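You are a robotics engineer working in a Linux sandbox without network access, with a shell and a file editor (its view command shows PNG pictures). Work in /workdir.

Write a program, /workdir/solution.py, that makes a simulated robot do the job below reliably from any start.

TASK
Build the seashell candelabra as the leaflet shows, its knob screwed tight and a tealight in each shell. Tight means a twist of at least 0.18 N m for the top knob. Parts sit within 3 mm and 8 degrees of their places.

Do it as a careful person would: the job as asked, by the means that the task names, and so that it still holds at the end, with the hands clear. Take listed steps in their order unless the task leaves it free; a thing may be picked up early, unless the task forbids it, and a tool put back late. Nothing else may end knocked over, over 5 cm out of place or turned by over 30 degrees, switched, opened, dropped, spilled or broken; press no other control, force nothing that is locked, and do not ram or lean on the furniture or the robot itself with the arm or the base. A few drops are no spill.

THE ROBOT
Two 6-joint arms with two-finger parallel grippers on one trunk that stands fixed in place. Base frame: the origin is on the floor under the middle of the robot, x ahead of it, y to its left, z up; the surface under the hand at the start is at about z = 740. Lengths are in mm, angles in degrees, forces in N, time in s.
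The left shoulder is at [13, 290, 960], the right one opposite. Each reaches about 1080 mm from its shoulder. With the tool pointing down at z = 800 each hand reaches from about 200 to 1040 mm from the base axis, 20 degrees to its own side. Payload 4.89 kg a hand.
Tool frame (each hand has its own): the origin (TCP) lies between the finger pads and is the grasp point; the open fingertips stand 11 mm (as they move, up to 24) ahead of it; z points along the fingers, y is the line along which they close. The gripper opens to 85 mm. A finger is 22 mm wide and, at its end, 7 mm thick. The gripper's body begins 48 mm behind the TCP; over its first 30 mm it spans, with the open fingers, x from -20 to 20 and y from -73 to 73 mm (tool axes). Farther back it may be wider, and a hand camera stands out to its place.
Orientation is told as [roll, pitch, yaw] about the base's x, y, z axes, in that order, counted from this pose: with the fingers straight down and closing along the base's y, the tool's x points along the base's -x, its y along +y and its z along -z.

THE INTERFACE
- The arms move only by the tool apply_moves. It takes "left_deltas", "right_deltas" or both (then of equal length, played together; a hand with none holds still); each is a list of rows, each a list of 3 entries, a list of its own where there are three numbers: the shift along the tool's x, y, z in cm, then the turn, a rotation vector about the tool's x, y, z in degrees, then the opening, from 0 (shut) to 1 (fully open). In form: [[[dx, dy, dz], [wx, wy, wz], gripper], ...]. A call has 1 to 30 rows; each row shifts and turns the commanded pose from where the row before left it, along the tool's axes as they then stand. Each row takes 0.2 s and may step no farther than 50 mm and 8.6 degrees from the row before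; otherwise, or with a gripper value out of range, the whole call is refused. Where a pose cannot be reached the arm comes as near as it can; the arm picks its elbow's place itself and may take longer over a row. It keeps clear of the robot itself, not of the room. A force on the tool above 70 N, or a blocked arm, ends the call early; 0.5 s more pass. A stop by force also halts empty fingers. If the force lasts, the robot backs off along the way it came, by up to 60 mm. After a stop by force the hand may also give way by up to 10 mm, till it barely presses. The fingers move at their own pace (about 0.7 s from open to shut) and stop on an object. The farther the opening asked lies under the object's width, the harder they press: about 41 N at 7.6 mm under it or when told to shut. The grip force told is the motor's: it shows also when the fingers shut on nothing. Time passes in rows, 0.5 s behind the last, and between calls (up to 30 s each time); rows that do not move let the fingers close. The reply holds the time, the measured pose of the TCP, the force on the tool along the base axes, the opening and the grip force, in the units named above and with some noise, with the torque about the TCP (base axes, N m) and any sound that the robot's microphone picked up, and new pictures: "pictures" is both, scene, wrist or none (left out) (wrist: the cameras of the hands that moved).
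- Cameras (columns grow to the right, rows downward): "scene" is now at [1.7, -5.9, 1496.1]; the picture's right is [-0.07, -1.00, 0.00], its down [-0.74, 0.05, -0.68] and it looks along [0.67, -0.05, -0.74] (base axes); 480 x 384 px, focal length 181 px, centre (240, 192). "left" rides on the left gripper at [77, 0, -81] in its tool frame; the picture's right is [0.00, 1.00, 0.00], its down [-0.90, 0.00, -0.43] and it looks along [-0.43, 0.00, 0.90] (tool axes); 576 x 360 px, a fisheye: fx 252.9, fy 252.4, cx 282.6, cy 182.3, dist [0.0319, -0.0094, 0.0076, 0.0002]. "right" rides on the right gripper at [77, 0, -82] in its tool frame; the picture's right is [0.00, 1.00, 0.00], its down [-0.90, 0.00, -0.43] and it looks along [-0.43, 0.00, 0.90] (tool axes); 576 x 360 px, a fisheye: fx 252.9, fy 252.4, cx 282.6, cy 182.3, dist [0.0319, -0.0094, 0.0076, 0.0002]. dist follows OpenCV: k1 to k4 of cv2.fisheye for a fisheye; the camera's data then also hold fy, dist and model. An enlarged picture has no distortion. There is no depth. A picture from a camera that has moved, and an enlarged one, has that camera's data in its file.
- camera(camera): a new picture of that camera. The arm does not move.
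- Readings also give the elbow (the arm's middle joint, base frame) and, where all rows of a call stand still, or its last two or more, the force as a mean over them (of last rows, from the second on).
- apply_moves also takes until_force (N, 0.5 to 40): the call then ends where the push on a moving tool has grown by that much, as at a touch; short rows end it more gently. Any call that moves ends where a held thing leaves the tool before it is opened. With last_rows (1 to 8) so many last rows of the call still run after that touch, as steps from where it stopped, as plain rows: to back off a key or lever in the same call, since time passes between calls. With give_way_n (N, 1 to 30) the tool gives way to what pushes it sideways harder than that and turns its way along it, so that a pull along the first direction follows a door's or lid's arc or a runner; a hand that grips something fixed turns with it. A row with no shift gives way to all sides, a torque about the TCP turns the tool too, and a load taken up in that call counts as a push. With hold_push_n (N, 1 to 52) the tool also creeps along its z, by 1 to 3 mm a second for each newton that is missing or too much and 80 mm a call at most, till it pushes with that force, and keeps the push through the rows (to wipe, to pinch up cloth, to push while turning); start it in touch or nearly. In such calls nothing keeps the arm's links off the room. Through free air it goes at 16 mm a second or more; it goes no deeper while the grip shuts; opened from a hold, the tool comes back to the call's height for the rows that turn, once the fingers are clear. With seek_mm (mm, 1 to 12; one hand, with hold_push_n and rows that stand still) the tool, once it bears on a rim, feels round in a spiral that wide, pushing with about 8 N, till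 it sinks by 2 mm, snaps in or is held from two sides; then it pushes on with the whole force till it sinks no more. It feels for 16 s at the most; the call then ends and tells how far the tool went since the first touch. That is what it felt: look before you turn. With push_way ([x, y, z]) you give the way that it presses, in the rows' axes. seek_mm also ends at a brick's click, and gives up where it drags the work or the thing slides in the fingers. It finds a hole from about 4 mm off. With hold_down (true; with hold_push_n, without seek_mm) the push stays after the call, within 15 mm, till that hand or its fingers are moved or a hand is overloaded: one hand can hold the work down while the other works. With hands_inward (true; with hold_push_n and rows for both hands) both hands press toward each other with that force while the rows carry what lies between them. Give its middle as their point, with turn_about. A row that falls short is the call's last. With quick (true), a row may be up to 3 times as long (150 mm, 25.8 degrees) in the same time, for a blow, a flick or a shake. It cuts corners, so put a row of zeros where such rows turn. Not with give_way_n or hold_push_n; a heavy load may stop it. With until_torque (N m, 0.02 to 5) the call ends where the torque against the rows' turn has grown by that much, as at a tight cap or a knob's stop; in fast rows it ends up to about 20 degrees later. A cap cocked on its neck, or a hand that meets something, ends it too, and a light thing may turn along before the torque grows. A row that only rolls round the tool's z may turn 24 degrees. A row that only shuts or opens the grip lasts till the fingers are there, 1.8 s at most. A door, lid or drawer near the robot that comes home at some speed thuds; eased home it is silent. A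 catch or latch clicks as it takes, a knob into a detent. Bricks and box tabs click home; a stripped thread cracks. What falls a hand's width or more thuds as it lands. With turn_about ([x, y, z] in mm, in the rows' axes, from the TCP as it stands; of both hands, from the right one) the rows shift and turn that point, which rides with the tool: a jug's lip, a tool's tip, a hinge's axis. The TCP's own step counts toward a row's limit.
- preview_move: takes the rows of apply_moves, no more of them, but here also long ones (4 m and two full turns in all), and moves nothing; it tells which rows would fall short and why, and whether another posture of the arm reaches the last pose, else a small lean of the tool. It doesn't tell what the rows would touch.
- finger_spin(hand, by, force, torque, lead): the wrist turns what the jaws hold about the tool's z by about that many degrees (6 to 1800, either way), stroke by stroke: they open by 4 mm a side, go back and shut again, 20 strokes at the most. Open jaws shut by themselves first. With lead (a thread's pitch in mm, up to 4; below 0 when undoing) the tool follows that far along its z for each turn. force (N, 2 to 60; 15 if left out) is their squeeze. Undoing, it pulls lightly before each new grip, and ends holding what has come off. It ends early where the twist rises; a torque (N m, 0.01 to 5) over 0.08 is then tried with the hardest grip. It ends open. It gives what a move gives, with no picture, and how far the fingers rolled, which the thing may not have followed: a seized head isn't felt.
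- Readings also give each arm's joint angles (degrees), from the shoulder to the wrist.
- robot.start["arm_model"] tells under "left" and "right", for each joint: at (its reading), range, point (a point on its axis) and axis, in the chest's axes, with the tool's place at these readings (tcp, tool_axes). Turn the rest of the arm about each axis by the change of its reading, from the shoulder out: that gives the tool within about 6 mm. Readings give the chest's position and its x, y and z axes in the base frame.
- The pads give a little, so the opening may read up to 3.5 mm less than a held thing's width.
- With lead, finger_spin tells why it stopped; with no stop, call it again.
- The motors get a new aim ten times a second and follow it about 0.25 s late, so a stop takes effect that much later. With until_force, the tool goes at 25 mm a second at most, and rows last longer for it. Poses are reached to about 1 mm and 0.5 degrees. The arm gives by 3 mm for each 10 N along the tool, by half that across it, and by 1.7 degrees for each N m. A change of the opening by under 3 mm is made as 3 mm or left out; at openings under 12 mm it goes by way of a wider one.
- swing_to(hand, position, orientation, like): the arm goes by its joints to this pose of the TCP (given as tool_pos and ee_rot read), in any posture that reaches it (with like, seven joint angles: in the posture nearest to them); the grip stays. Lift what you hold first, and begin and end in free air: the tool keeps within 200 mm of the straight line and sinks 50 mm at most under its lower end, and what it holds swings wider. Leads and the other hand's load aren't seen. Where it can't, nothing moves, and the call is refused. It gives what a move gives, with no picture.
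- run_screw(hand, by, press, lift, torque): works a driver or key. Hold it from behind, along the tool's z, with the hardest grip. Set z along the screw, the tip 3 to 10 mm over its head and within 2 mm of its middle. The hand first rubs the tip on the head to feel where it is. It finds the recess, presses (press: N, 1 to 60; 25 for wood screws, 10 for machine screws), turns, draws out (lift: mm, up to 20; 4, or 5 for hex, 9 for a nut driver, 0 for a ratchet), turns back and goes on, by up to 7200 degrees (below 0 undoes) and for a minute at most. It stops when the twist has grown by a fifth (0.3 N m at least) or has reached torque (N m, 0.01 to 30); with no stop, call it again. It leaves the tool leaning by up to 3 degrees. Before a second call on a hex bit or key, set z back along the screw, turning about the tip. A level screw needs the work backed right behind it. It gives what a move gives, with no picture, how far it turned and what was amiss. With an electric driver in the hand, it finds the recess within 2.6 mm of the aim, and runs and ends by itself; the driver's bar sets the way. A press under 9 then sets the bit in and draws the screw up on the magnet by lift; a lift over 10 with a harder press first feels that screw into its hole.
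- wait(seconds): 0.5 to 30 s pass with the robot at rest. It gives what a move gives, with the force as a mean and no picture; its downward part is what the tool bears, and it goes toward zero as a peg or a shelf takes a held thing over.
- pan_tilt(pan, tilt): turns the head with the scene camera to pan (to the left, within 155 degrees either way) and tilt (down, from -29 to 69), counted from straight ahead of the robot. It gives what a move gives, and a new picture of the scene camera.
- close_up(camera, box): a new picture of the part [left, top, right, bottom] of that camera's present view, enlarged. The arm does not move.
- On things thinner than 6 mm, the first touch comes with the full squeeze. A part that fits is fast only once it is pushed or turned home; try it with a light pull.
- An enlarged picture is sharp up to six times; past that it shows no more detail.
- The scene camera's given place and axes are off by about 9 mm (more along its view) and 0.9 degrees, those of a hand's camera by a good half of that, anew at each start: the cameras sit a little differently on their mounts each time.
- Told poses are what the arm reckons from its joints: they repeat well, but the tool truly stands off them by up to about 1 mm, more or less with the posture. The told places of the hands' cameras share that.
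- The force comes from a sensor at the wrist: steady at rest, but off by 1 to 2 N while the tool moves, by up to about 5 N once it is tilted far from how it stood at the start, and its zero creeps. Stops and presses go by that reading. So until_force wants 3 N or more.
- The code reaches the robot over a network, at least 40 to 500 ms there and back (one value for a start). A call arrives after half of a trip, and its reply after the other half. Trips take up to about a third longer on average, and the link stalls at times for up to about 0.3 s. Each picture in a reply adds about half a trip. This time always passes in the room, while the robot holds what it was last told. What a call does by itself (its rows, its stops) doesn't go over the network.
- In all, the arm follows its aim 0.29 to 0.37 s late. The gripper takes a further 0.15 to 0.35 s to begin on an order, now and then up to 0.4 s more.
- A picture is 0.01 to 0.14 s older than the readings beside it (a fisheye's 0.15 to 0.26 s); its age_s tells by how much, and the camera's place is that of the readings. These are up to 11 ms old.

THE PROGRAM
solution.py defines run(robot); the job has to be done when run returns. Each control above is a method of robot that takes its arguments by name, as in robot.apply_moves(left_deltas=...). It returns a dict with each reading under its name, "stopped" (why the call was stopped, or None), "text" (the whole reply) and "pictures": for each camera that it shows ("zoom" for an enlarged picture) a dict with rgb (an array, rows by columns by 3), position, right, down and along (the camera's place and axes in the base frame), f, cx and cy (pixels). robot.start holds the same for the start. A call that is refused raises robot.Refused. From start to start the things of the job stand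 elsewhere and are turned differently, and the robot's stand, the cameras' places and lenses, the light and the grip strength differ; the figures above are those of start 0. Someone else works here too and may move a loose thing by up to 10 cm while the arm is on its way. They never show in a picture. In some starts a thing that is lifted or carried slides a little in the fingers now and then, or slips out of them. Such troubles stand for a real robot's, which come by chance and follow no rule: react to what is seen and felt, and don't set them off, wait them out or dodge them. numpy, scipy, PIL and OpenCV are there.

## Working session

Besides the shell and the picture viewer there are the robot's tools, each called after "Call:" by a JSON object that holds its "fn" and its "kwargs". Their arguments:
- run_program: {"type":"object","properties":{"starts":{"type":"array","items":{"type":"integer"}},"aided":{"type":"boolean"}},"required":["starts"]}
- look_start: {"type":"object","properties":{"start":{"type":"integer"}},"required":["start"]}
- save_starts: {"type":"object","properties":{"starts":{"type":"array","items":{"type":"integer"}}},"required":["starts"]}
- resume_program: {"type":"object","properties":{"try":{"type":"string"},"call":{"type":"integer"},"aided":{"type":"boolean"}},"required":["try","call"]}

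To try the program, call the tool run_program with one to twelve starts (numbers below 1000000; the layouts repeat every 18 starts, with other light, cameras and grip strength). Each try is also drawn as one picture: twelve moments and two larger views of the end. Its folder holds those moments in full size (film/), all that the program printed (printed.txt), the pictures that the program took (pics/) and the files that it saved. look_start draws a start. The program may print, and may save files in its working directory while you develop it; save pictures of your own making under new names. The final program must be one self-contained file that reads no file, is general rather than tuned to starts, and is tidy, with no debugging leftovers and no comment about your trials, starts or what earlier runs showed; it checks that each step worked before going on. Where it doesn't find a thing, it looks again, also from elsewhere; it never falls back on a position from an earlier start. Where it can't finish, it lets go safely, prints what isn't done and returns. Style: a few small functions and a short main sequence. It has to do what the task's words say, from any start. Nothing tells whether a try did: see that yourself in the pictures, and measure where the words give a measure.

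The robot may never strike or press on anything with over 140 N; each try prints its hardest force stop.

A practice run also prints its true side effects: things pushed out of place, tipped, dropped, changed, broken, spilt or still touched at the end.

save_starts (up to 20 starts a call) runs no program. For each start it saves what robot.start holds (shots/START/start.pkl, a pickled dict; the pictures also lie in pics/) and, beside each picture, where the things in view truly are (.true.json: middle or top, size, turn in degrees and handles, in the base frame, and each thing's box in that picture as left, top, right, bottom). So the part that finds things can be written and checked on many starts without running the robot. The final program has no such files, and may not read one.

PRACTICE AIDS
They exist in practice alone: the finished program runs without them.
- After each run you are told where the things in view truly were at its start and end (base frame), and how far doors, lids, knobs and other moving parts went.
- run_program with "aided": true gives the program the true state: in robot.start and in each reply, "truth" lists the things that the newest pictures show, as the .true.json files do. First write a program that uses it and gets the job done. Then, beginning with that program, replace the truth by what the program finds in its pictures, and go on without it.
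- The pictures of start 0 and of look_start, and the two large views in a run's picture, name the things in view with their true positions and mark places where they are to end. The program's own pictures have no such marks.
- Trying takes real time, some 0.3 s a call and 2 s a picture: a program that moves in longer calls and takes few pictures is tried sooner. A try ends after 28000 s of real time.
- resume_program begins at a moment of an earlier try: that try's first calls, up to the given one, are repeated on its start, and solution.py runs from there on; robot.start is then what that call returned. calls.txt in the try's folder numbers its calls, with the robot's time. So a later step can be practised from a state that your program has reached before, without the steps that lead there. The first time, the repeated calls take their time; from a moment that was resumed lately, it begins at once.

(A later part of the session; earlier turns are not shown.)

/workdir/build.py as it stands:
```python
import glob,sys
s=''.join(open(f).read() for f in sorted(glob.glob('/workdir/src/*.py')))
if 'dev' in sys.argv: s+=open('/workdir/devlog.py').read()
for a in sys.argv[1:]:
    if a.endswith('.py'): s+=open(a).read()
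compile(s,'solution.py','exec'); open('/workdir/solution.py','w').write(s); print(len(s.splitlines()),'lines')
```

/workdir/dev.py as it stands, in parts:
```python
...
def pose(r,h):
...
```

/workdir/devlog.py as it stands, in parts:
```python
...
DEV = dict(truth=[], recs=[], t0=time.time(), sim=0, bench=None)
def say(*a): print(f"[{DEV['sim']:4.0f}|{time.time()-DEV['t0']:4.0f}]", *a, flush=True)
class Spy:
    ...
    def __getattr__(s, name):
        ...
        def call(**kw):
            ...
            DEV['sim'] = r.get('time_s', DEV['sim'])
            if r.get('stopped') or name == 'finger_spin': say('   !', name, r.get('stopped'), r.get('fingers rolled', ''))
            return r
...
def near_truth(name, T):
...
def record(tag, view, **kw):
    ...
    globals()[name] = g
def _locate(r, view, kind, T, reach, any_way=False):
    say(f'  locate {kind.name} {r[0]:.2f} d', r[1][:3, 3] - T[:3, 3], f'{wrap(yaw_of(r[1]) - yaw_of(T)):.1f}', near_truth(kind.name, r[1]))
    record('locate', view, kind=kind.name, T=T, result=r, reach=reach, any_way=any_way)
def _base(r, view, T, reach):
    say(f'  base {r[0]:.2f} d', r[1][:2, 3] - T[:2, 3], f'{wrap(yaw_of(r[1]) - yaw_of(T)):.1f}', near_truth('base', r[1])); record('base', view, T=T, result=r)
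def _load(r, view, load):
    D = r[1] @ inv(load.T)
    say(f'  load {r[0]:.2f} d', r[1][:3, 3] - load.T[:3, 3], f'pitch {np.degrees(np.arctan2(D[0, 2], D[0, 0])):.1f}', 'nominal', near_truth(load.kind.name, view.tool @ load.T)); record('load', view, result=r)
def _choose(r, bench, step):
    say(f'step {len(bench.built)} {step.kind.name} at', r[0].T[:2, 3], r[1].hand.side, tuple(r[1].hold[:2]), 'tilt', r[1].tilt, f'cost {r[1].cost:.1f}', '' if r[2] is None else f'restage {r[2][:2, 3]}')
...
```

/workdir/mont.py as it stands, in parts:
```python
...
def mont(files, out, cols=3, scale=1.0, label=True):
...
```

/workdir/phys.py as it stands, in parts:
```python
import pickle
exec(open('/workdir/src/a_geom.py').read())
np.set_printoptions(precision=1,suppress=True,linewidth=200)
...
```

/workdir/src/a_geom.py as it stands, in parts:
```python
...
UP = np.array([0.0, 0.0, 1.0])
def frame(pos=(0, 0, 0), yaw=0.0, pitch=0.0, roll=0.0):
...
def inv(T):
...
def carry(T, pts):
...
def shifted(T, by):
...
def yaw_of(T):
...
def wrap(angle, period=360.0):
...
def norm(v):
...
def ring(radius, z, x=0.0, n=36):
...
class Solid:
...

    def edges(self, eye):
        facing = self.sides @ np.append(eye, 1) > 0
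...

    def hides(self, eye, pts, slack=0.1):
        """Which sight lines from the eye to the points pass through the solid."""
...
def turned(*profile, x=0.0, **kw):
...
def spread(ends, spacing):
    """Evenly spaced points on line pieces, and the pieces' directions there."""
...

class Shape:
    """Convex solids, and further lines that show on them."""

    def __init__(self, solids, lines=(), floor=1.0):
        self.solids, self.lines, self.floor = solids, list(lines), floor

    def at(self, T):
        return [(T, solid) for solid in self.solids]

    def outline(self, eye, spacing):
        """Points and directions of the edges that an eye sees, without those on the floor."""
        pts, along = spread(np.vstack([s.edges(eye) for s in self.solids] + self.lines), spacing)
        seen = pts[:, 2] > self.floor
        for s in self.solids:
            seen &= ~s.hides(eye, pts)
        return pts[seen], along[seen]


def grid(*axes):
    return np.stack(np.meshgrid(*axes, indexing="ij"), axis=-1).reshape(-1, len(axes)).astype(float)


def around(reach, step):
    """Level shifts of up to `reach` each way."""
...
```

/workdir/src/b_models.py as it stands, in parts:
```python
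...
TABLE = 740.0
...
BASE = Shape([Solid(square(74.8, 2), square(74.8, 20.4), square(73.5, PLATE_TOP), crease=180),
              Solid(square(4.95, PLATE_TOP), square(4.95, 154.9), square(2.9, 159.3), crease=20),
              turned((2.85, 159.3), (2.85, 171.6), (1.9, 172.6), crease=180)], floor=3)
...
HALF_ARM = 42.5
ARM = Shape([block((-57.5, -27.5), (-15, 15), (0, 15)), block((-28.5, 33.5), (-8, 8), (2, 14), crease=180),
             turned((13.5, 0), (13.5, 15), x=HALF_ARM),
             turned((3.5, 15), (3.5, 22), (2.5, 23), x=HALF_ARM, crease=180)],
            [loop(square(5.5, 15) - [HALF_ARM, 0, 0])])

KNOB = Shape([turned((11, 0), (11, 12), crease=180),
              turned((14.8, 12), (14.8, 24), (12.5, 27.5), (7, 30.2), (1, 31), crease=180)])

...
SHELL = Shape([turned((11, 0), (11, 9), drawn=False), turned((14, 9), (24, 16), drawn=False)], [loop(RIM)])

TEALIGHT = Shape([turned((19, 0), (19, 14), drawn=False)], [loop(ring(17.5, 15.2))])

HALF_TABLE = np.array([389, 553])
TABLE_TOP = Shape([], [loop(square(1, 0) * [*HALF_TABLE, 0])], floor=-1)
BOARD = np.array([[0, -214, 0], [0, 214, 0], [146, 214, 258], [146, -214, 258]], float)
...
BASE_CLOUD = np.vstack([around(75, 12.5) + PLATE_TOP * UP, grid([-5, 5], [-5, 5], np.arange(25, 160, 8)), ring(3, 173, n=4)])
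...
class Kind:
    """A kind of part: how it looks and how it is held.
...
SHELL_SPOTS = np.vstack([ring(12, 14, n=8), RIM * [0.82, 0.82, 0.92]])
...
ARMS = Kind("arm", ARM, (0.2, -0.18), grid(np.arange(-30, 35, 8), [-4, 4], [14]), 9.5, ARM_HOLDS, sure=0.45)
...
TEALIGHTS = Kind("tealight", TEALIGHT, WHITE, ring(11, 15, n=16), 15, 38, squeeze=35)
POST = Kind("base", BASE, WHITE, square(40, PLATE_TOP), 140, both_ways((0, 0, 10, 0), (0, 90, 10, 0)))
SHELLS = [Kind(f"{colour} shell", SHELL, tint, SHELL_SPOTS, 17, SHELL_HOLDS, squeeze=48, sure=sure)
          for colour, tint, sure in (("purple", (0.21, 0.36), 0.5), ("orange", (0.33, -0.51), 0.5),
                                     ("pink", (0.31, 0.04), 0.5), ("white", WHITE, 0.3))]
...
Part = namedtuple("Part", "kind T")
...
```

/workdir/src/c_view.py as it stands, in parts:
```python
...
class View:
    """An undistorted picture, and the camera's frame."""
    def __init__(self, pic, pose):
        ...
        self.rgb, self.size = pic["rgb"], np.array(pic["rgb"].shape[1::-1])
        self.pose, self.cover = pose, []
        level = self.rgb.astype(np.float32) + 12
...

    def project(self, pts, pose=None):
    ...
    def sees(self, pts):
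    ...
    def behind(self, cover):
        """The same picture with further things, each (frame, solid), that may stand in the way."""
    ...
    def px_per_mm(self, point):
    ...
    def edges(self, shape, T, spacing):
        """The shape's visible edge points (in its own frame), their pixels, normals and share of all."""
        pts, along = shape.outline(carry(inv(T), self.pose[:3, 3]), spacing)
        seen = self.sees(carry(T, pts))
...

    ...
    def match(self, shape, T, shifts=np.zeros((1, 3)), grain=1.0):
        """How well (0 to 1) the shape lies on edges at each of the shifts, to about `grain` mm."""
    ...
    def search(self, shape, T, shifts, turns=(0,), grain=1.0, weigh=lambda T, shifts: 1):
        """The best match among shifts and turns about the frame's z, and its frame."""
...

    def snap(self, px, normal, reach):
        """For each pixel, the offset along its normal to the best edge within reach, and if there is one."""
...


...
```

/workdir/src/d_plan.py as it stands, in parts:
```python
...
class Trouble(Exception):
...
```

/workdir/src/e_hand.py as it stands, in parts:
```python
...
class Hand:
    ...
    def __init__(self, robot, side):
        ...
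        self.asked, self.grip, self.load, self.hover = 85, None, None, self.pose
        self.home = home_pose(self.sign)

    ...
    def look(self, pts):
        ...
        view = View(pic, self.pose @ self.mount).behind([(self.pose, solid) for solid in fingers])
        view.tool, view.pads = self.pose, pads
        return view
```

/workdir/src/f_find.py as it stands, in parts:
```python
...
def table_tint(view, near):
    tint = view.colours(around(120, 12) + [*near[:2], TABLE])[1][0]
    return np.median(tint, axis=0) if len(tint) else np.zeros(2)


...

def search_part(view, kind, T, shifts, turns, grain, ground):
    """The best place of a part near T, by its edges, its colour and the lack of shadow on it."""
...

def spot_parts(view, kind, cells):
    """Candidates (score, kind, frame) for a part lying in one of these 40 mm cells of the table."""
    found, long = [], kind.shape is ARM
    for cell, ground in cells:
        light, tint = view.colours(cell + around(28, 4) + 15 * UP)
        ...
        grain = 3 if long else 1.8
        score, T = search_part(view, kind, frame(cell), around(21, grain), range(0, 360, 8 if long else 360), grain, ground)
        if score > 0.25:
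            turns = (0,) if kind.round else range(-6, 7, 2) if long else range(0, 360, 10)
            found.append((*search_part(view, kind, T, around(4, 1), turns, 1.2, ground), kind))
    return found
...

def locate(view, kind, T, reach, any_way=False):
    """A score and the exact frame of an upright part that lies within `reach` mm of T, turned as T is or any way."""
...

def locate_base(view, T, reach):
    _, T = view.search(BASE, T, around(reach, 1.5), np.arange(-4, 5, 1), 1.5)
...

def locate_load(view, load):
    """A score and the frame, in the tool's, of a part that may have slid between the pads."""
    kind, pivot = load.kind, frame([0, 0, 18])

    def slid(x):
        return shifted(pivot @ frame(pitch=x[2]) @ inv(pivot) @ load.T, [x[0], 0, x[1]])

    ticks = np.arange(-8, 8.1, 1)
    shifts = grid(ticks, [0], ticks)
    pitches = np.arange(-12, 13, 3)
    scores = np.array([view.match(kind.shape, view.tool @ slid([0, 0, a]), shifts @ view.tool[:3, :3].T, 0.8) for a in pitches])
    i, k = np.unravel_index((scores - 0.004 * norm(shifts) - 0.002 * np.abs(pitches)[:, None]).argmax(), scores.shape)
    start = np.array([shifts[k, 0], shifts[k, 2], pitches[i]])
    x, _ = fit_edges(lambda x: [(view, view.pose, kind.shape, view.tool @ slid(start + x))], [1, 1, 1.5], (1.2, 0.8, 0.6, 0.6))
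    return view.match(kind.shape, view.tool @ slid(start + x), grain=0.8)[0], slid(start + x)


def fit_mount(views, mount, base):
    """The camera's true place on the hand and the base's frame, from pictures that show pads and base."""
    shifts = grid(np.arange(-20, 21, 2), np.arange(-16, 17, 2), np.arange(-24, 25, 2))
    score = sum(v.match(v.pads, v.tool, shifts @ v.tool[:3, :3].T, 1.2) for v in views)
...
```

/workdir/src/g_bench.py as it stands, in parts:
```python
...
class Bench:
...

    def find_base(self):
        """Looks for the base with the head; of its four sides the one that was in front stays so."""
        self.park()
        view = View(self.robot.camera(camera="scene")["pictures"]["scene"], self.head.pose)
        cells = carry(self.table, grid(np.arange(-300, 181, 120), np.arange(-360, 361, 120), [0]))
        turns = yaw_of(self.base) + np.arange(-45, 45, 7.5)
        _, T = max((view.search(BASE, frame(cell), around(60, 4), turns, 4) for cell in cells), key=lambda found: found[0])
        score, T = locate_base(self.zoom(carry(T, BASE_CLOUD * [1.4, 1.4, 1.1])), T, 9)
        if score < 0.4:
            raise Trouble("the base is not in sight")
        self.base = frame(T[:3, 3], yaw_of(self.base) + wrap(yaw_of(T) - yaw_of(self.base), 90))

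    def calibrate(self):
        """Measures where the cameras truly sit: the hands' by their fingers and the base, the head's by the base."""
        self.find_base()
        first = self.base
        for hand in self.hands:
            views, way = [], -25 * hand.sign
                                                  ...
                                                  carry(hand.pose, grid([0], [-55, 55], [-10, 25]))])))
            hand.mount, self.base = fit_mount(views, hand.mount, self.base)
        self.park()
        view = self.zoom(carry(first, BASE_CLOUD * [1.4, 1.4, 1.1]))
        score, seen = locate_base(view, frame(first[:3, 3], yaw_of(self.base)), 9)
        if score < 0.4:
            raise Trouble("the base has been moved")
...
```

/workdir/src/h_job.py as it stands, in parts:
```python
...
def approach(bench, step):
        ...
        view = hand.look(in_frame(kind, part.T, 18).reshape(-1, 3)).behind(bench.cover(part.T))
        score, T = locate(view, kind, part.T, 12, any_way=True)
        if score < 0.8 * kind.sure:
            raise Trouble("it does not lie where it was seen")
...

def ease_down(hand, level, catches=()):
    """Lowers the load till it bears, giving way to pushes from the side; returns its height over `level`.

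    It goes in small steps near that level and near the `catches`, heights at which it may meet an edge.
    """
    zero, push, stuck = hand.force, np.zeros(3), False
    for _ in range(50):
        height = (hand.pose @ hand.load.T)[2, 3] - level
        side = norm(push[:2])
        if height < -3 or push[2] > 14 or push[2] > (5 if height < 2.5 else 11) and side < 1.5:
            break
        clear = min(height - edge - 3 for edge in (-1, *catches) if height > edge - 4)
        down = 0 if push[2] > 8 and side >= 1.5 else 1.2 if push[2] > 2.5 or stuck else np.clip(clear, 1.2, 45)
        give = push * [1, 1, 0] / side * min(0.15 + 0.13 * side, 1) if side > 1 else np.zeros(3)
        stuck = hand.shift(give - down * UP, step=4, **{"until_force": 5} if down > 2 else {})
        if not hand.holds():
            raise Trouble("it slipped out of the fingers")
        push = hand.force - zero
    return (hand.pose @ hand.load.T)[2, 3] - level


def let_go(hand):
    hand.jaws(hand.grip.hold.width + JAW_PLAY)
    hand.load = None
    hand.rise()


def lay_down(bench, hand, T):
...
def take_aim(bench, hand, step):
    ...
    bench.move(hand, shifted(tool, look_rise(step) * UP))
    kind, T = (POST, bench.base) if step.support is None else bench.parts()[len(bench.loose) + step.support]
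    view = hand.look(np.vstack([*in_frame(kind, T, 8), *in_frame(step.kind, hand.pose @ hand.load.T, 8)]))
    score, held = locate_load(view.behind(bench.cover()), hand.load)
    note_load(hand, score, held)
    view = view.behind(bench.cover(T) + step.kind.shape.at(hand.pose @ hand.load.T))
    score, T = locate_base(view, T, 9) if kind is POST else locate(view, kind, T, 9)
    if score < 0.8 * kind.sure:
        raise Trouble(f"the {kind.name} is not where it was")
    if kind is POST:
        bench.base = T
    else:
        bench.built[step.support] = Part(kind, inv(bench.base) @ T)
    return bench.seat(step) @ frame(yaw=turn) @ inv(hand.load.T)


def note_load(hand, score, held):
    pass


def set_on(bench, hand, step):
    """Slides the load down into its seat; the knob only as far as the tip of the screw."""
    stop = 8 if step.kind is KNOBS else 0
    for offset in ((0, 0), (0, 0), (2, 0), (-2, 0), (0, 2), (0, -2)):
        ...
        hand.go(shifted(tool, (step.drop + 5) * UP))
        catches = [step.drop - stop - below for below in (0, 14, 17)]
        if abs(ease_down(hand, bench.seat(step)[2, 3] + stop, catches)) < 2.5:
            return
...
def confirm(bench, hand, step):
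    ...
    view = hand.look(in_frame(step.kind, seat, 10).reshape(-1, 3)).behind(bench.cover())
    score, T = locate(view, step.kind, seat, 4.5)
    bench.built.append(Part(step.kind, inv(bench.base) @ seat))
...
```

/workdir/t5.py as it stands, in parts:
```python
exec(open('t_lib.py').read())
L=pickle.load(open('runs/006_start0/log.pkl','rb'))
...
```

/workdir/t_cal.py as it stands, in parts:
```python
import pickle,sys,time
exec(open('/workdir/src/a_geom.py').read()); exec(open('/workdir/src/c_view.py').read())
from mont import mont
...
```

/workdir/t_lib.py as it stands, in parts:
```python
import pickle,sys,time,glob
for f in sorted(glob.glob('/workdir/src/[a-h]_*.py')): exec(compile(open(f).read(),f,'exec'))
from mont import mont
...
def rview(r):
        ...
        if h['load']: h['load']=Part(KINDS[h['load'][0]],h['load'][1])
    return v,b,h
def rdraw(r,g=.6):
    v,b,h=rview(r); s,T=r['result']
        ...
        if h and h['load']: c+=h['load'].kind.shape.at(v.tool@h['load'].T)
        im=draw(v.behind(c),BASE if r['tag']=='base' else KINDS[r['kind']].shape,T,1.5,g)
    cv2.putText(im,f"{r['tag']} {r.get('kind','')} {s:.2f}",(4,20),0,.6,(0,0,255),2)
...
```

View /workdir/tmp/a.png

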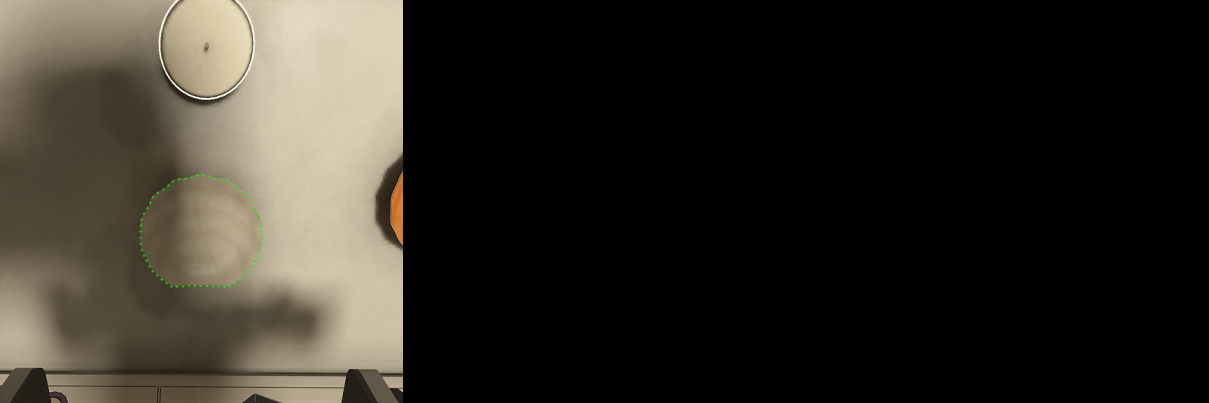

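```bash
cd /workdir && python3 - <<'E'
s=open('src/a_geom.py').read()
old=s[s.index('class Shape:'):s.index('def grid(')]
new='''class Shape:
    """Convex solids, and further lines that show on them. Edges under `floor` do not show."""

    def __init__(self, solids, lines=(), floor=-1):
        self.solids, self.lines, self.floor = solids, list(lines), floor

    def at(self, T):
        return [(T, solid) for solid in self.solids]

    def outline(self, eye, spacing, floor):
        """Points and directions of the edges that an eye sees."""
        edges = [s.edges(eye) for s in self.solids]
        edges = [ends[ends[..., 2].max(axis=1) > max(floor, self.floor)] for ends in edges]
        pts, along = spread(np.vstack(edges + self.lines), spacing)
        seen = pts[:, 2] > self.floor
        for s in self.solids:
            seen[seen] = ~s.hides(eye, pts[seen])
        return pts[seen], along[seen]


'''
open('src/a_geom.py','w').write(s.replace(old,new))
s=open('src/c_view.py').read()
s=s.replace("pts, along = shape.outline(carry(inv(T), self.pose[:3, 3]), spacing)","pts, along = shape.outline(carry(inv(T), self.pose[:3, 3]), spacing, TABLE + 1 - T[2, 3])")
s=s.replace('''    def snap(self''','''    def banding(self, pts, across, width):
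        """How much (-1 to 1) soft bands about `width` mm wide show at the points, lying across these directions."""
        if "bands" not in self.maps:
            blur = width * self.px_per_mm(pts[0])
            soft = cv2.GaussianBlur(self.log[..., 1], (0, 0), blur)
            self.maps["bands"] = soft - cv2.GaussianBlur(soft, (0, 0), 3 * blur)
        px = self.project(pts + 0.5 * width * np.array([across, -across, np.cross(UP, across), np.cross(across, UP)]))
        a, b, c, d = cv2.remap(self.maps["bands"], px.astype(np.float32), None, cv2.INTER_LINEAR)
        energy = (a - b) ** 2 + (c - d) ** 2
        return np.mean(((a - b) ** 2 - (c - d) ** 2) / (energy + 0.3 * np.median(energy) + 1e-8))

    def snap(self''')
open('src/c_view.py','w').write(s)
s=open('src/b_models.py').read()
s=s.replace(", floor=-1)",")")
s=s.replace("\nTEALIGHT = Shape","""BOWL = np.array([[x, y, 13 + (x * x + y * y) / 143] for x, y, _ in around(21, 1.5) if np.hypot(x, y) < 22])
GROWTH = (BOWL + [24, 0, 0]) * [1, 1, 0] / norm((BOWL + [24, 0, 0])[:, :2])[:, None]

TEALIGHT = Shape""")
s=s.replace("\nKNOB = Shape","""PEG = Shape([turned((13.5, 0), (13.5, 15), x=HALF_ARM), ARM.solids[3]])

KNOB = Shape""")
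open('src/b_models.py','w').write(s)
s=open('src/f_find.py').read()
old=s[s.index('def search_part'):s.index('def spot_parts')]
new='''def search_part(view, kind, T, shifts, turns, grain, ground, evenly_lit=False):
    """The best place of a part near T, by its edges and its colour."""
    def suits(T, shifts):
        light, tint = view.colours(carry(T, kind.spots), shifts)
        if light.size == 0:
            return 0
        lit = np.mean(light > np.percentile(light, 70, axis=1, keepdims=True) - 0.5, axis=1) if evenly_lit else 1
        return np.sqrt(likeness(kind, tint - ground).mean(axis=1)) * lit ** 2

    return view.search(kind.shape, T, shifts, turns, grain, suits)


'''
s=s.replace(old,new)
s=s.replace("    found, long = [], kind.shape is ARM\n","    found, long, shell = [], kind.shape is ARM, kind.shape is SHELL\n")
s=s.replace("range(0, 360, 8 if long else 360), grain, ground)","range(0, 360, 8 if long else 360),\n                               grain, ground, shell)").replace("turns, 1.2, ground), kind))","turns, 1.2, ground, shell), kind))")
old=s[s.index('def locate(view'):s.index('def locate_base')]
new='''def locate(view, kind, T, reach, turns=range(-8, 9, 2)):
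    """A score and the exact frame of an upright part that lies within `reach` mm of T, at one of these turns.

    A shell's rim fits at every rib, so its growth rings help to tell which way it points.
    """
    ground = table_tint(view, T[:3, 3])
    found = [search_part(view, kind, T, around(reach, 1), [turn], 0.8, ground) for turn in ([0] if kind.round else turns)]
    found = [search_part(view, kind, T, around(1, 0.5), [0], 0.5, ground) for _, T in found]
    worth = np.array([score for score, _ in found])
    if kind.shape is SHELL:
        rings = np.array([view.banding(carry(T, BOWL), GROWTH @ T[:3, :3].T, 1.5) for _, T in found])
        worth += 0.3 * rings / max(rings.max(), 0.1)
    score, T = found[worth.argmax()]
    return score, fit_level(view, kind.shape, T, (1.2, 0.8, 0.7, 0.7), not kind.round)


'''
open('src/f_find.py','w').write(s.replace(old,new))
E
cat > tmp/y3.py <<'E'
import sys; sys.path.insert(0,'/workdir'); sys.path.insert(0,'/workdir/tmp')
from y1 import *
rng=np.random.default_rng(0)
for name,v,P in cases():
    g=table_tint(v,P[:3,3]); tint=np.median(v.colours(carry(P,SHELL_SPOTS))[1][0],axis=0)-g; kind=max(SHELLS,key=lambda s:likeness(s,tint)+0.01*norm(s.tint))
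    t0=time.time(); s,T=locate(v,kind,shifted(P,[*rng.uniform(-7,7,2),0])@frame(yaw=rng.uniform(0,360)),12,range(0,360,4))
    print(name,kind.name[:3],tint,f'{s:.2f}',T[:2,3]-P[:2,3],round(wrap(yaw_of(T)-yaw_of(P)),1),round(time.time()-t0,1))
E
python3 tmp/y3.py
```

```text
r39 pur [0.2  0.35] 0.70 [-0.57 -1.1 ] 0.5 1.1
r40 pur [0.19 0.35] 0.73 [-1.15 -1.1 ] 0.3 1.0
0r ora [ 0.42 -0.54] 0.76 [-0.23 -0.14] 0.1 1.0
0r whi [ 0.03 -0.04] 0.64 [-0.34 -0.45] -0.2 1.0
1r pin [0.37 0.05] 0.77 [0.88 0.75] -0.2 1.1
1r whi [ 0.05 -0.08] 0.68 [0.66 0.6 ] 0.2 1.0
2r whi [ 0.02 -0.03] 0.55 [-0.64  0.13] 0.1 1.1
5r pin [0.4  0.03] 0.66 [-0.28 -0.23] 0.3 1.0
5r whi [ 0.02 -0.04] 0.65 [ 0.32 -0.97] 0.4 1.2
6r pur [0.23 0.34] 0.75 [0.21 0.01] 0.2 1.1
6r ora [ 0.38 -0.51] 0.83 [ 0.09 -0.4 ] -0.0 1.1
7r whi [ 0.04 -0.06] 0.71 [-0.17 -0.72] -0.2 1.1
8r ora [ 0.38 -0.52] 0.81 [-0.33  0.62] 0.2 1.0
8r pin [0.37 0.04] 0.75 [ 0.23 -0.24] -0.1 1.0
9r pur [0.22 0.4 ] 0.75 [-0.18 -0.15] -0.2 0.9
9r pin [0.4  0.04] 0.77 [ 0.32 -0.67] -0.5 1.0
11r pin [0.42 0.  ] 0.65 [-0.58  0.11] 0.5 0.9
11r whi [ 0.04 -0.06] 0.64 [-0.83  1.05] -0.1 0.9
12r pur [0.23 0.38] 0.78 [ 0.56 -0.17] -0.0 0.8
12r ora [ 0.44 -0.55] 0.77 [0.45 0.09] 0.6 0.9
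12r pin [0.38 0.01] 0.63 [0.24 0.49] 0.2 0.9
13r ora [ 0.39 -0.52] 0.80 [0.27 0.31] 0.6 0.9
15r pur [0.2  0.37] 0.78 [-0.49  0.15] -0.1 0.9
15r ora [ 0.41 -0.53] 0.82 [-0.96  1.02] 0.2 1.0
15r pin [0.35 0.07] 0.70 [-0.28  0.61] -0.5 0.9
16r pur [0.23 0.36] 0.73 [0.41 0.86] -0.3 0.9
16r ora [ 0.42 -0.53] 0.77 [-0.52  1.16] 0.2 0.8
16r pin [0.35 0.06] 0.70 [-0.44  0.1 ] -0.1 0.8
17r pur [0.24 0.37] 0.77 [-0.18  0.46] 0.5 0.9
```

```bash
cd /workdir && python3 - <<'E'
def sub(f,*pairs):
    s=open(f).read()
    for a,b in zip(pairs[::2],pairs[1::2]):
        if isinstance(a,tuple): a=s[s.index(a[0]):s.index(a[1],s.index(a[0])+1)] if a[1] else s[s.index(a[0]):]
        assert a in s,(f,a); s=s.replace(a,b)
    open(f,'w').write(s)
import inspect
open('ed.py','w').write('''def sub(f,*pairs):
    s=open(f).read()
    for a,b in zip(pairs[::2],pairs[1::2]):
        if isinstance(a,tuple): a=s[s.index(a[0]):s.index(a[1],s.index(a[0])+1)] if a[1] else s[s.index(a[0]):]
        assert a in s,(f,a); s=s.replace(a,b)
    open(f,'w').write(s)
''')
sub('src/a_geom.py','''    def edges(self, eye):''','''    def moved(self, T):
        solid, back = copy(self), inv(T)
        solid.ends, solid.sides, solid.planes = carry(T, self.ends), self.sides @ back, self.planes @ back
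        return solid

    def edges(self, eye):''','''def grid(''','''def joined(shape, others):
    """The shape with others, each (shape, frame), fixed to it."""
    return Shape(shape.solids + [solid.moved(T) for other, T in others for solid in other.solids],
                 shape.lines + [carry(T, line) for other, T in others for line in other.lines], shape.floor)


def grid(''')
sub('src/b_models.py','POST = Kind(','PEGS = Kind("arm", PEG, ARMS.tint, ring(9, 15, HALF_ARM, 12), 9.5, 27, sure=0.4)\nPOST = Kind(')
sub('src/c_view.py','self.pose, self.cover = pose, []','self.pose, self.cover, self.ground = pose, [], np.zeros(2)')
sub('src/f_find.py','''    tint = view.colours(around(120, 12) + [*near[:2], TABLE])[1][0]
    return np.median(tint, axis=0) if len(tint) else np.zeros(2)''','''    """The table's tint near this point or, where little of it shows, as the camera saw it before."""
    tint = view.colours(around(120, 12) + [*near[:2], TABLE])[1][0]
    return np.median(tint, axis=0) if len(tint) > 30 else view.ground''',
('def locate_base','def locate_load'),'''def locate_base(view, shape, T, reach):
    _, T = view.search(shape, T, around(reach, 1.5), np.arange(-4, 5, 1), 1.5)
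    T = fit_level(view, shape, T, (2, 1.5, 1, 0.7, 0.7))
    return view.match(shape, T, grain=1.2)[0], T


''')
sub('src/e_hand.py','view.tool, view.pads = self.pose, pads','view.tool, view.pads, view.ground = self.pose, pads, self.ground',
'self.home = home_pose(self.sign)','self.home, self.ground = home_pose(self.sign), np.zeros(2)')
sub('src/g_bench.py',('    def find_base','    def calibrate'),'''    def find_base(self):
        """Looks for the base, and what is built on it, with the head."""
        self.park()
        view = View(self.robot.camera(camera="scene")["pictures"]["scene"], self.head.pose)
        shape = joined(BASE, [(part.kind.shape, part.T) for part in self.built])
        cells = carry(self.table, grid(np.arange(-300, 181, 120), np.arange(-360, 361, 120), [0]))
        turns, found = yaw_of(self.base) + np.arange(-42, 43, 6), []
        for cell in sorted(cells, key=lambda cell: norm(cell - self.base[:3, 3]))[:9 if self.built else None]:
            found.append(view.search(shape, frame(cell), around(60, 4), turns, 4))
        for _, T in sorted(found, key=lambda hit: -hit[0])[:3]:
            score, T = locate_base(self.zoom(carry(T, BASE_CLOUD * [1.7, 1.7, 1.2])), shape, T, 9)
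            if score > 0.5:
                self.base = T
                return
        raise Trouble("the base is not in sight")

''','''            hand.mount, self.base = fit_mount(views, hand.mount, self.base)
''','''            hand.mount, self.base = fit_mount(views, hand.mount, self.base)
            hand.ground = table_tint(views[0].behind(BASE.at(self.base)), self.base[:3, 3])
''','''locate_base(view, frame(first[:3, 3], yaw_of(self.base)), 9)
        if score < 0.4:''','''locate_base(view, BASE, frame(first[:3, 3], yaw_of(self.base)), 9)
        if score < 0.5:''')
sub('src/h_job.py','''        score, T = locate(view, kind, part.T, 12, any_way=True)
''','''        turns = np.arange(0, 360, 4) if kind.shape is SHELL else grid([0, 180], range(-10, 11, 2)).sum(axis=1)
        score, T = locate(view, kind, part.T, 12, turns)
''',
('def ease_down','def let_go'),'''def ease_down(hand, level, catches=()):
    """Lowers the load till it bears, giving way to pushes from the side; returns its height over `level`.

    It goes slowly near that level and through `catches`, the spans of height in which it may meet an edge.
    """
    zero, push, touched = hand.force, np.zeros(3), False
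    for _ in range(40):
        height, side = (hand.pose @ hand.load.T)[2, 3] - level, norm(push[:2])
        bears = push[2] > 11 and side < 1.5 or push[2] > 15 or height < 2 and (touched or push[2] > 4) and side < 3
        if bears or height < -3:
            break
        give = push * [1, 1, 0] / side * min(0.15 + 0.13 * side, 1) if side > 1 else np.zeros(3)
        if touched or push[2] > 2.5:
            touched = hand.shift(give - (0 if push[2] > 8 and side >= 1.5 else 1.2) * UP)
        else:
            low, top = max(span for span in ((-4, 3), *catches) if span[0] < height - 0.9)
            down, step = (height - top, 5) if height > top + 2 else (height - low, 1.2)
            if side > 1:
                hand.shift(give)
            touched = hand.shift(-down * UP, step, until_force=4 if step < 2 else 6)
        if not hand.holds():
            raise Trouble("it slipped out of the fingers")
        push = hand.force - zero
    return (hand.pose @ hand.load.T)[2, 3] - level


''',
('    kind, T = (POST, bench.base) if','def note_load'),'''    kind, T = (POST, bench.base) if step.support is None else bench.parts()[len(bench.loose) + step.support]
    mark = PEGS if kind is ARMS else kind
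    view = hand.look(np.vstack([*in_frame(mark, T, 8), *in_frame(step.kind, hand.pose @ hand.load.T, 8)]))
    score, held = locate_load(view.behind(bench.cover()), hand.load)
    note_load(hand, score, held)
    view = view.behind(bench.cover(T) + step.kind.shape.at(hand.pose @ hand.load.T))
    score, seen = locate_base(view, BASE, T, 9) if kind is POST else locate(view, mark, T, 9)
    if score < 0.8 * mark.sure:
        raise Trouble(f"the {kind.name} is not where it was")
    if kind is POST:
        off = seen[:3, 3] - T[:3, 3]
        bench.base = seen if norm(off) > 2 else frame(T[:3, 3] + off / 3, yaw_of(T) + wrap(yaw_of(seen) - yaw_of(T)) / 3)
    else:
        bench.built[step.support] = Part(kind, inv(bench.base) @ seen)
    return bench.seat(step) @ frame(yaw=turn) @ inv(hand.load.T)


''',
'stop = 8 if','stop = 6 if',
'''        catches = [step.drop - stop - below for below in (0, 14, 17)]
''','''        catches = [(step.drop - stop - 22, step.drop - stop + 5)]
''',
'locate(view, step.kind, seat, 4.5)','locate(view, step.kind, seat, 5)')
sub('src/h_job.py','for span in ((-4, 3), *catches) if span[0] < height - 0.9)','for span in ((-4, 3), *catches) if span[0] < height - 0.9)',
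'catches = [(step.drop - stop - 22, step.drop - stop + 5)]','catches = [(max(step.drop - stop - 22, -4), step.drop - stop + 5)]')
sub('devlog.py','def _locate(r, view, kind, T, reach, any_way=False):','def _locate(r, view, kind, T, reach, turns=None):','any_way=any_way','turns=turns, ground=view.ground, peg=kind is PEGS','def _base(r, view, T, reach):','def _base(r, view, shape, T, reach):',
"say('   !', name, r.get('stopped'), r.get('fingers rolled', ''))","'as much as was asked' in str(r.get('stopped')) or say('   !', name, r.get('stopped'), r.get('fingers rolled', ''))")
sub('t_lib.py',"    return v,b,h\n","    v.ground=r.get('ground',v.ground)\n    return v,b,h\n","BASE if r['tag']=='base' else KINDS","BASE if r['tag']=='base' else PEG if r.get('peg') else KINDS")
E
cat > tmp/l1.py <<'E'
import sys; sys.path.insert(0,'/workdir')
from t_lib import *
R=recs('016_start0'); ims=[]
for i,r in enumerate(R):
    v,b,h=rview(r)
    if r['tag']=='load':
        s,T=locate_load(v.behind(b.cover()),h['load']); D=T@inv(h['load'].T)
        print(i,h['load'].kind.name,round(s,2),round(v.match(h['load'].kind.shape,v.tool@h['load'].T,grain=.8)[0],2),'tool',T[:3,3]-h['load'].T[:3,3],'world',v.tool[:3,:3]@(T[:3,3]-h['load'].T[:3,3]),round(np.degrees(np.arctan2(D[0,2],D[0,0])),1))
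        r['result']=s,T; ims.append(rdraw(r))
    if i in (42,46):
        v=v.behind(b.cover(r['T'])+h['load'].kind.shape.at(v.tool@h['load'].T)); print(table_tint(v,r['T'][:3,3])); v.ground=table_tint(rview(R[44 if i==46 else 40])[0],R[44 if i==46 else 40]['T'][:3,3])
        s,T=locate(v,PEGS,r['T'],9); print('peg',s,T[:3,3]-r['T'][:3,3],v.ground)
mont([ims[i] for i in (0,2,4,6,7,9)],'tmp/a.png',3,.85)
r=R[47]; v,b,h=rview(r); shape=joined(BASE,[(p.kind.shape,p.T) for p in b.built]); t0=time.time()
s,T=locate_base(v,shape,shifted(r['base'],[4,-5,0]),9); print(s,T[:3,3],yaw_of(T),time.time()-t0); print(locate_base(v,shape,r['T'],9)[0])
E
python3 tmp/l1.py
```

```text
3 bead 0.58 0.53 tool [ 0.83  0.   -2.32] world [-2.12  0.01  1.26] 3.7
7 arm 0.73 0.73 tool [ 0.77  0.   -0.97] world [-1.05  0.01  0.65] 0.5
11 bead 0.57 0.5 tool [ 0.59  0.   -2.77] world [-2.16  0.61  1.73] 7.7
15 arm 0.75 0.74 tool [ 0.27  0.   -0.49] world [-0.   -0.42  0.36] -0.1
19 bead 0.6 0.59 tool [ 4.2   0.   -3.17] world [-0.09 -5.25 -0.27] 8.9
23 arm 0.72 0.71 tool [-0.14  0.    0.46] world [ 0.14 -0.   -0.46] -0.4
27 bead 0.67 0.68 tool [ 0.1   0.   -1.36] world [-0.1  -0.    1.36] -2.6
32 arm 0.73 0.73 tool [ 0.57  0.   -0.32] world [0.01 0.57 0.32] 0.7
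36 knob 0.68 0.65 tool [ 0.22  0.   -2.82] world [-0.21  0.01  2.82] -9.7
41 purple shell 0.6 0.59 tool [-1.47  0.    2.45] world [ 2.69 -0.03 -0.94] -0.6
[ 0.07 -0.1 ]
peg 0.7150947430368763 [-0.66 -0.95  0.  ] [ 0.07 -0.1 ]
45 orange shell 0.8 0.76 tool [-1.12  0.    0.73] world [ 0.02  1.12 -0.73] -0.5
[ 0.13 -0.15]
peg 0.6161228142067061 [-0.04 -0.9   0.  ] [ 0.13 -0.14]
0.71869373 [655.05   6.12 740.  ] -0.2182043299269791 0.3173975944519043
0.16710424
```

View /workdir/tmp/a.png

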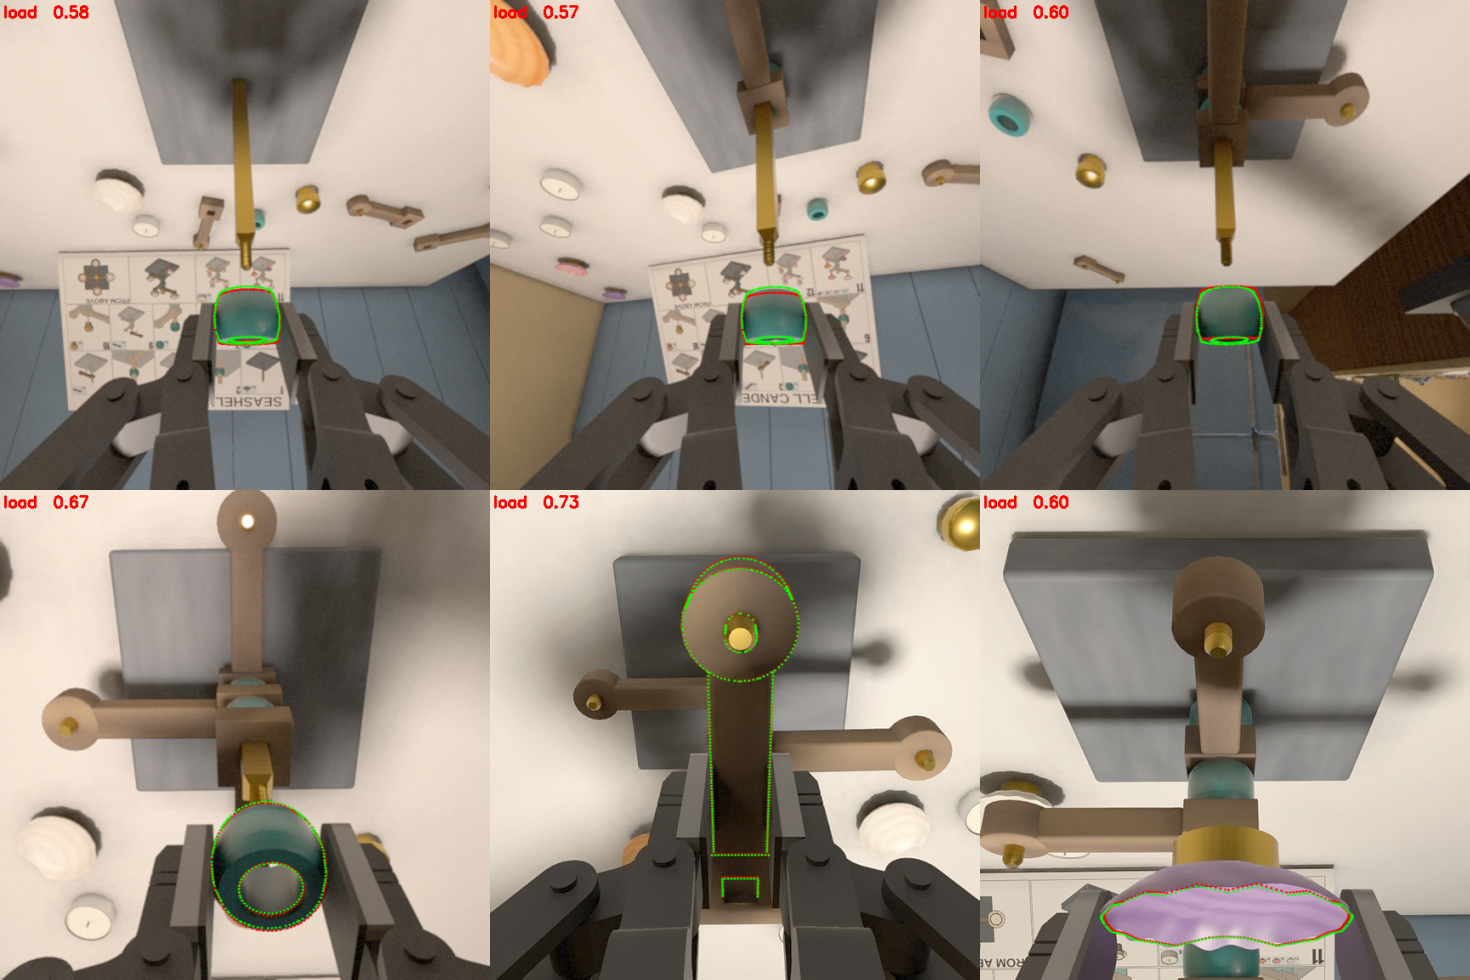

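```bash
cd /workdir && python3 - <<'E'
from ed import sub
sub('src/f_find.py',('def locate_load','def fit_mount'),'''def locate_load(view, load):
    """A score and the frame, in the tool's, of a part that may have slid between the pads."""
    shape, pivot = load.kind.shape, frame([0, 0, 18])

    def slid(x):
        return shifted(pivot @ frame(pitch=x[2]) @ inv(pivot) @ load.T, [x[0], 0, x[1]])

    ticks, pitches = np.arange(-10, 10.1, 1), np.arange(-15, 16, 3)
    shifts = grid(ticks, [0], ticks)
    scores = np.array([view.match(shape, view.tool @ slid([0, 0, a]), shifts @ view.tool[:3, :3].T, 0.8) for a in pitches])
    i, k = np.unravel_index((scores - 0.006 * norm(shifts) - 0.004 * np.abs(pitches)[:, None]).argmax(), scores.shape)
    start = np.array([shifts[k, 0], shifts[k, 2], pitches[i]])
    x, _ = fit_edges(lambda x: [(view, view.pose, shape, view.tool @ slid(start + x))],
                     [0.5, 0.5, 0.1 if load.kind.round else 1], (1.2, 0.8, 0.6, 0.6))
    before, after = (view.match(shape, view.tool @ T, grain=0.8)[0] for T in (load.T, slid(start + x)))
    DEV['load'] = before, after, slid(start + x)
    return (after, slid(start + x)) if after > before + 0.1 else (before, load.T)


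''')
sub('src/h_job.py','''    score, held = locate_load(view.behind(bench.cover()), hand.load)
    note_load(hand, score, held)
''','''    score, held = locate_load(view.behind(bench.cover()), hand.load)
    if score < 0.3:
        raise Trouble("it has shifted too far in the fingers")
    hand.load = Part(step.kind, held)
''',('def note_load','def set_on'),'')
sub('devlog.py',('def _load(','def _choose'),'''def _load(r, view, load):
    a, b, T = DEV['load']; D = T @ inv(load.T)
    say(f'  load {a:.2f}>{b:.2f}', 'SLID' * (r[1] is not load.T), 'd', view.tool[:3, :3] @ (T[:3, 3] - load.T[:3, 3]), f'pitch {np.degrees(np.arctan2(D[0, 2], D[0, 0])):.1f}', near_truth(load.kind.name, view.tool @ r[1])); record('load', view, result=(b, T))
''')
sub('t_lib.py','import pickle,sys,time,glob','import pickle,sys,time,glob\nDEV={}')
E
python3 build.py dev
```

```text
1313 lines
```

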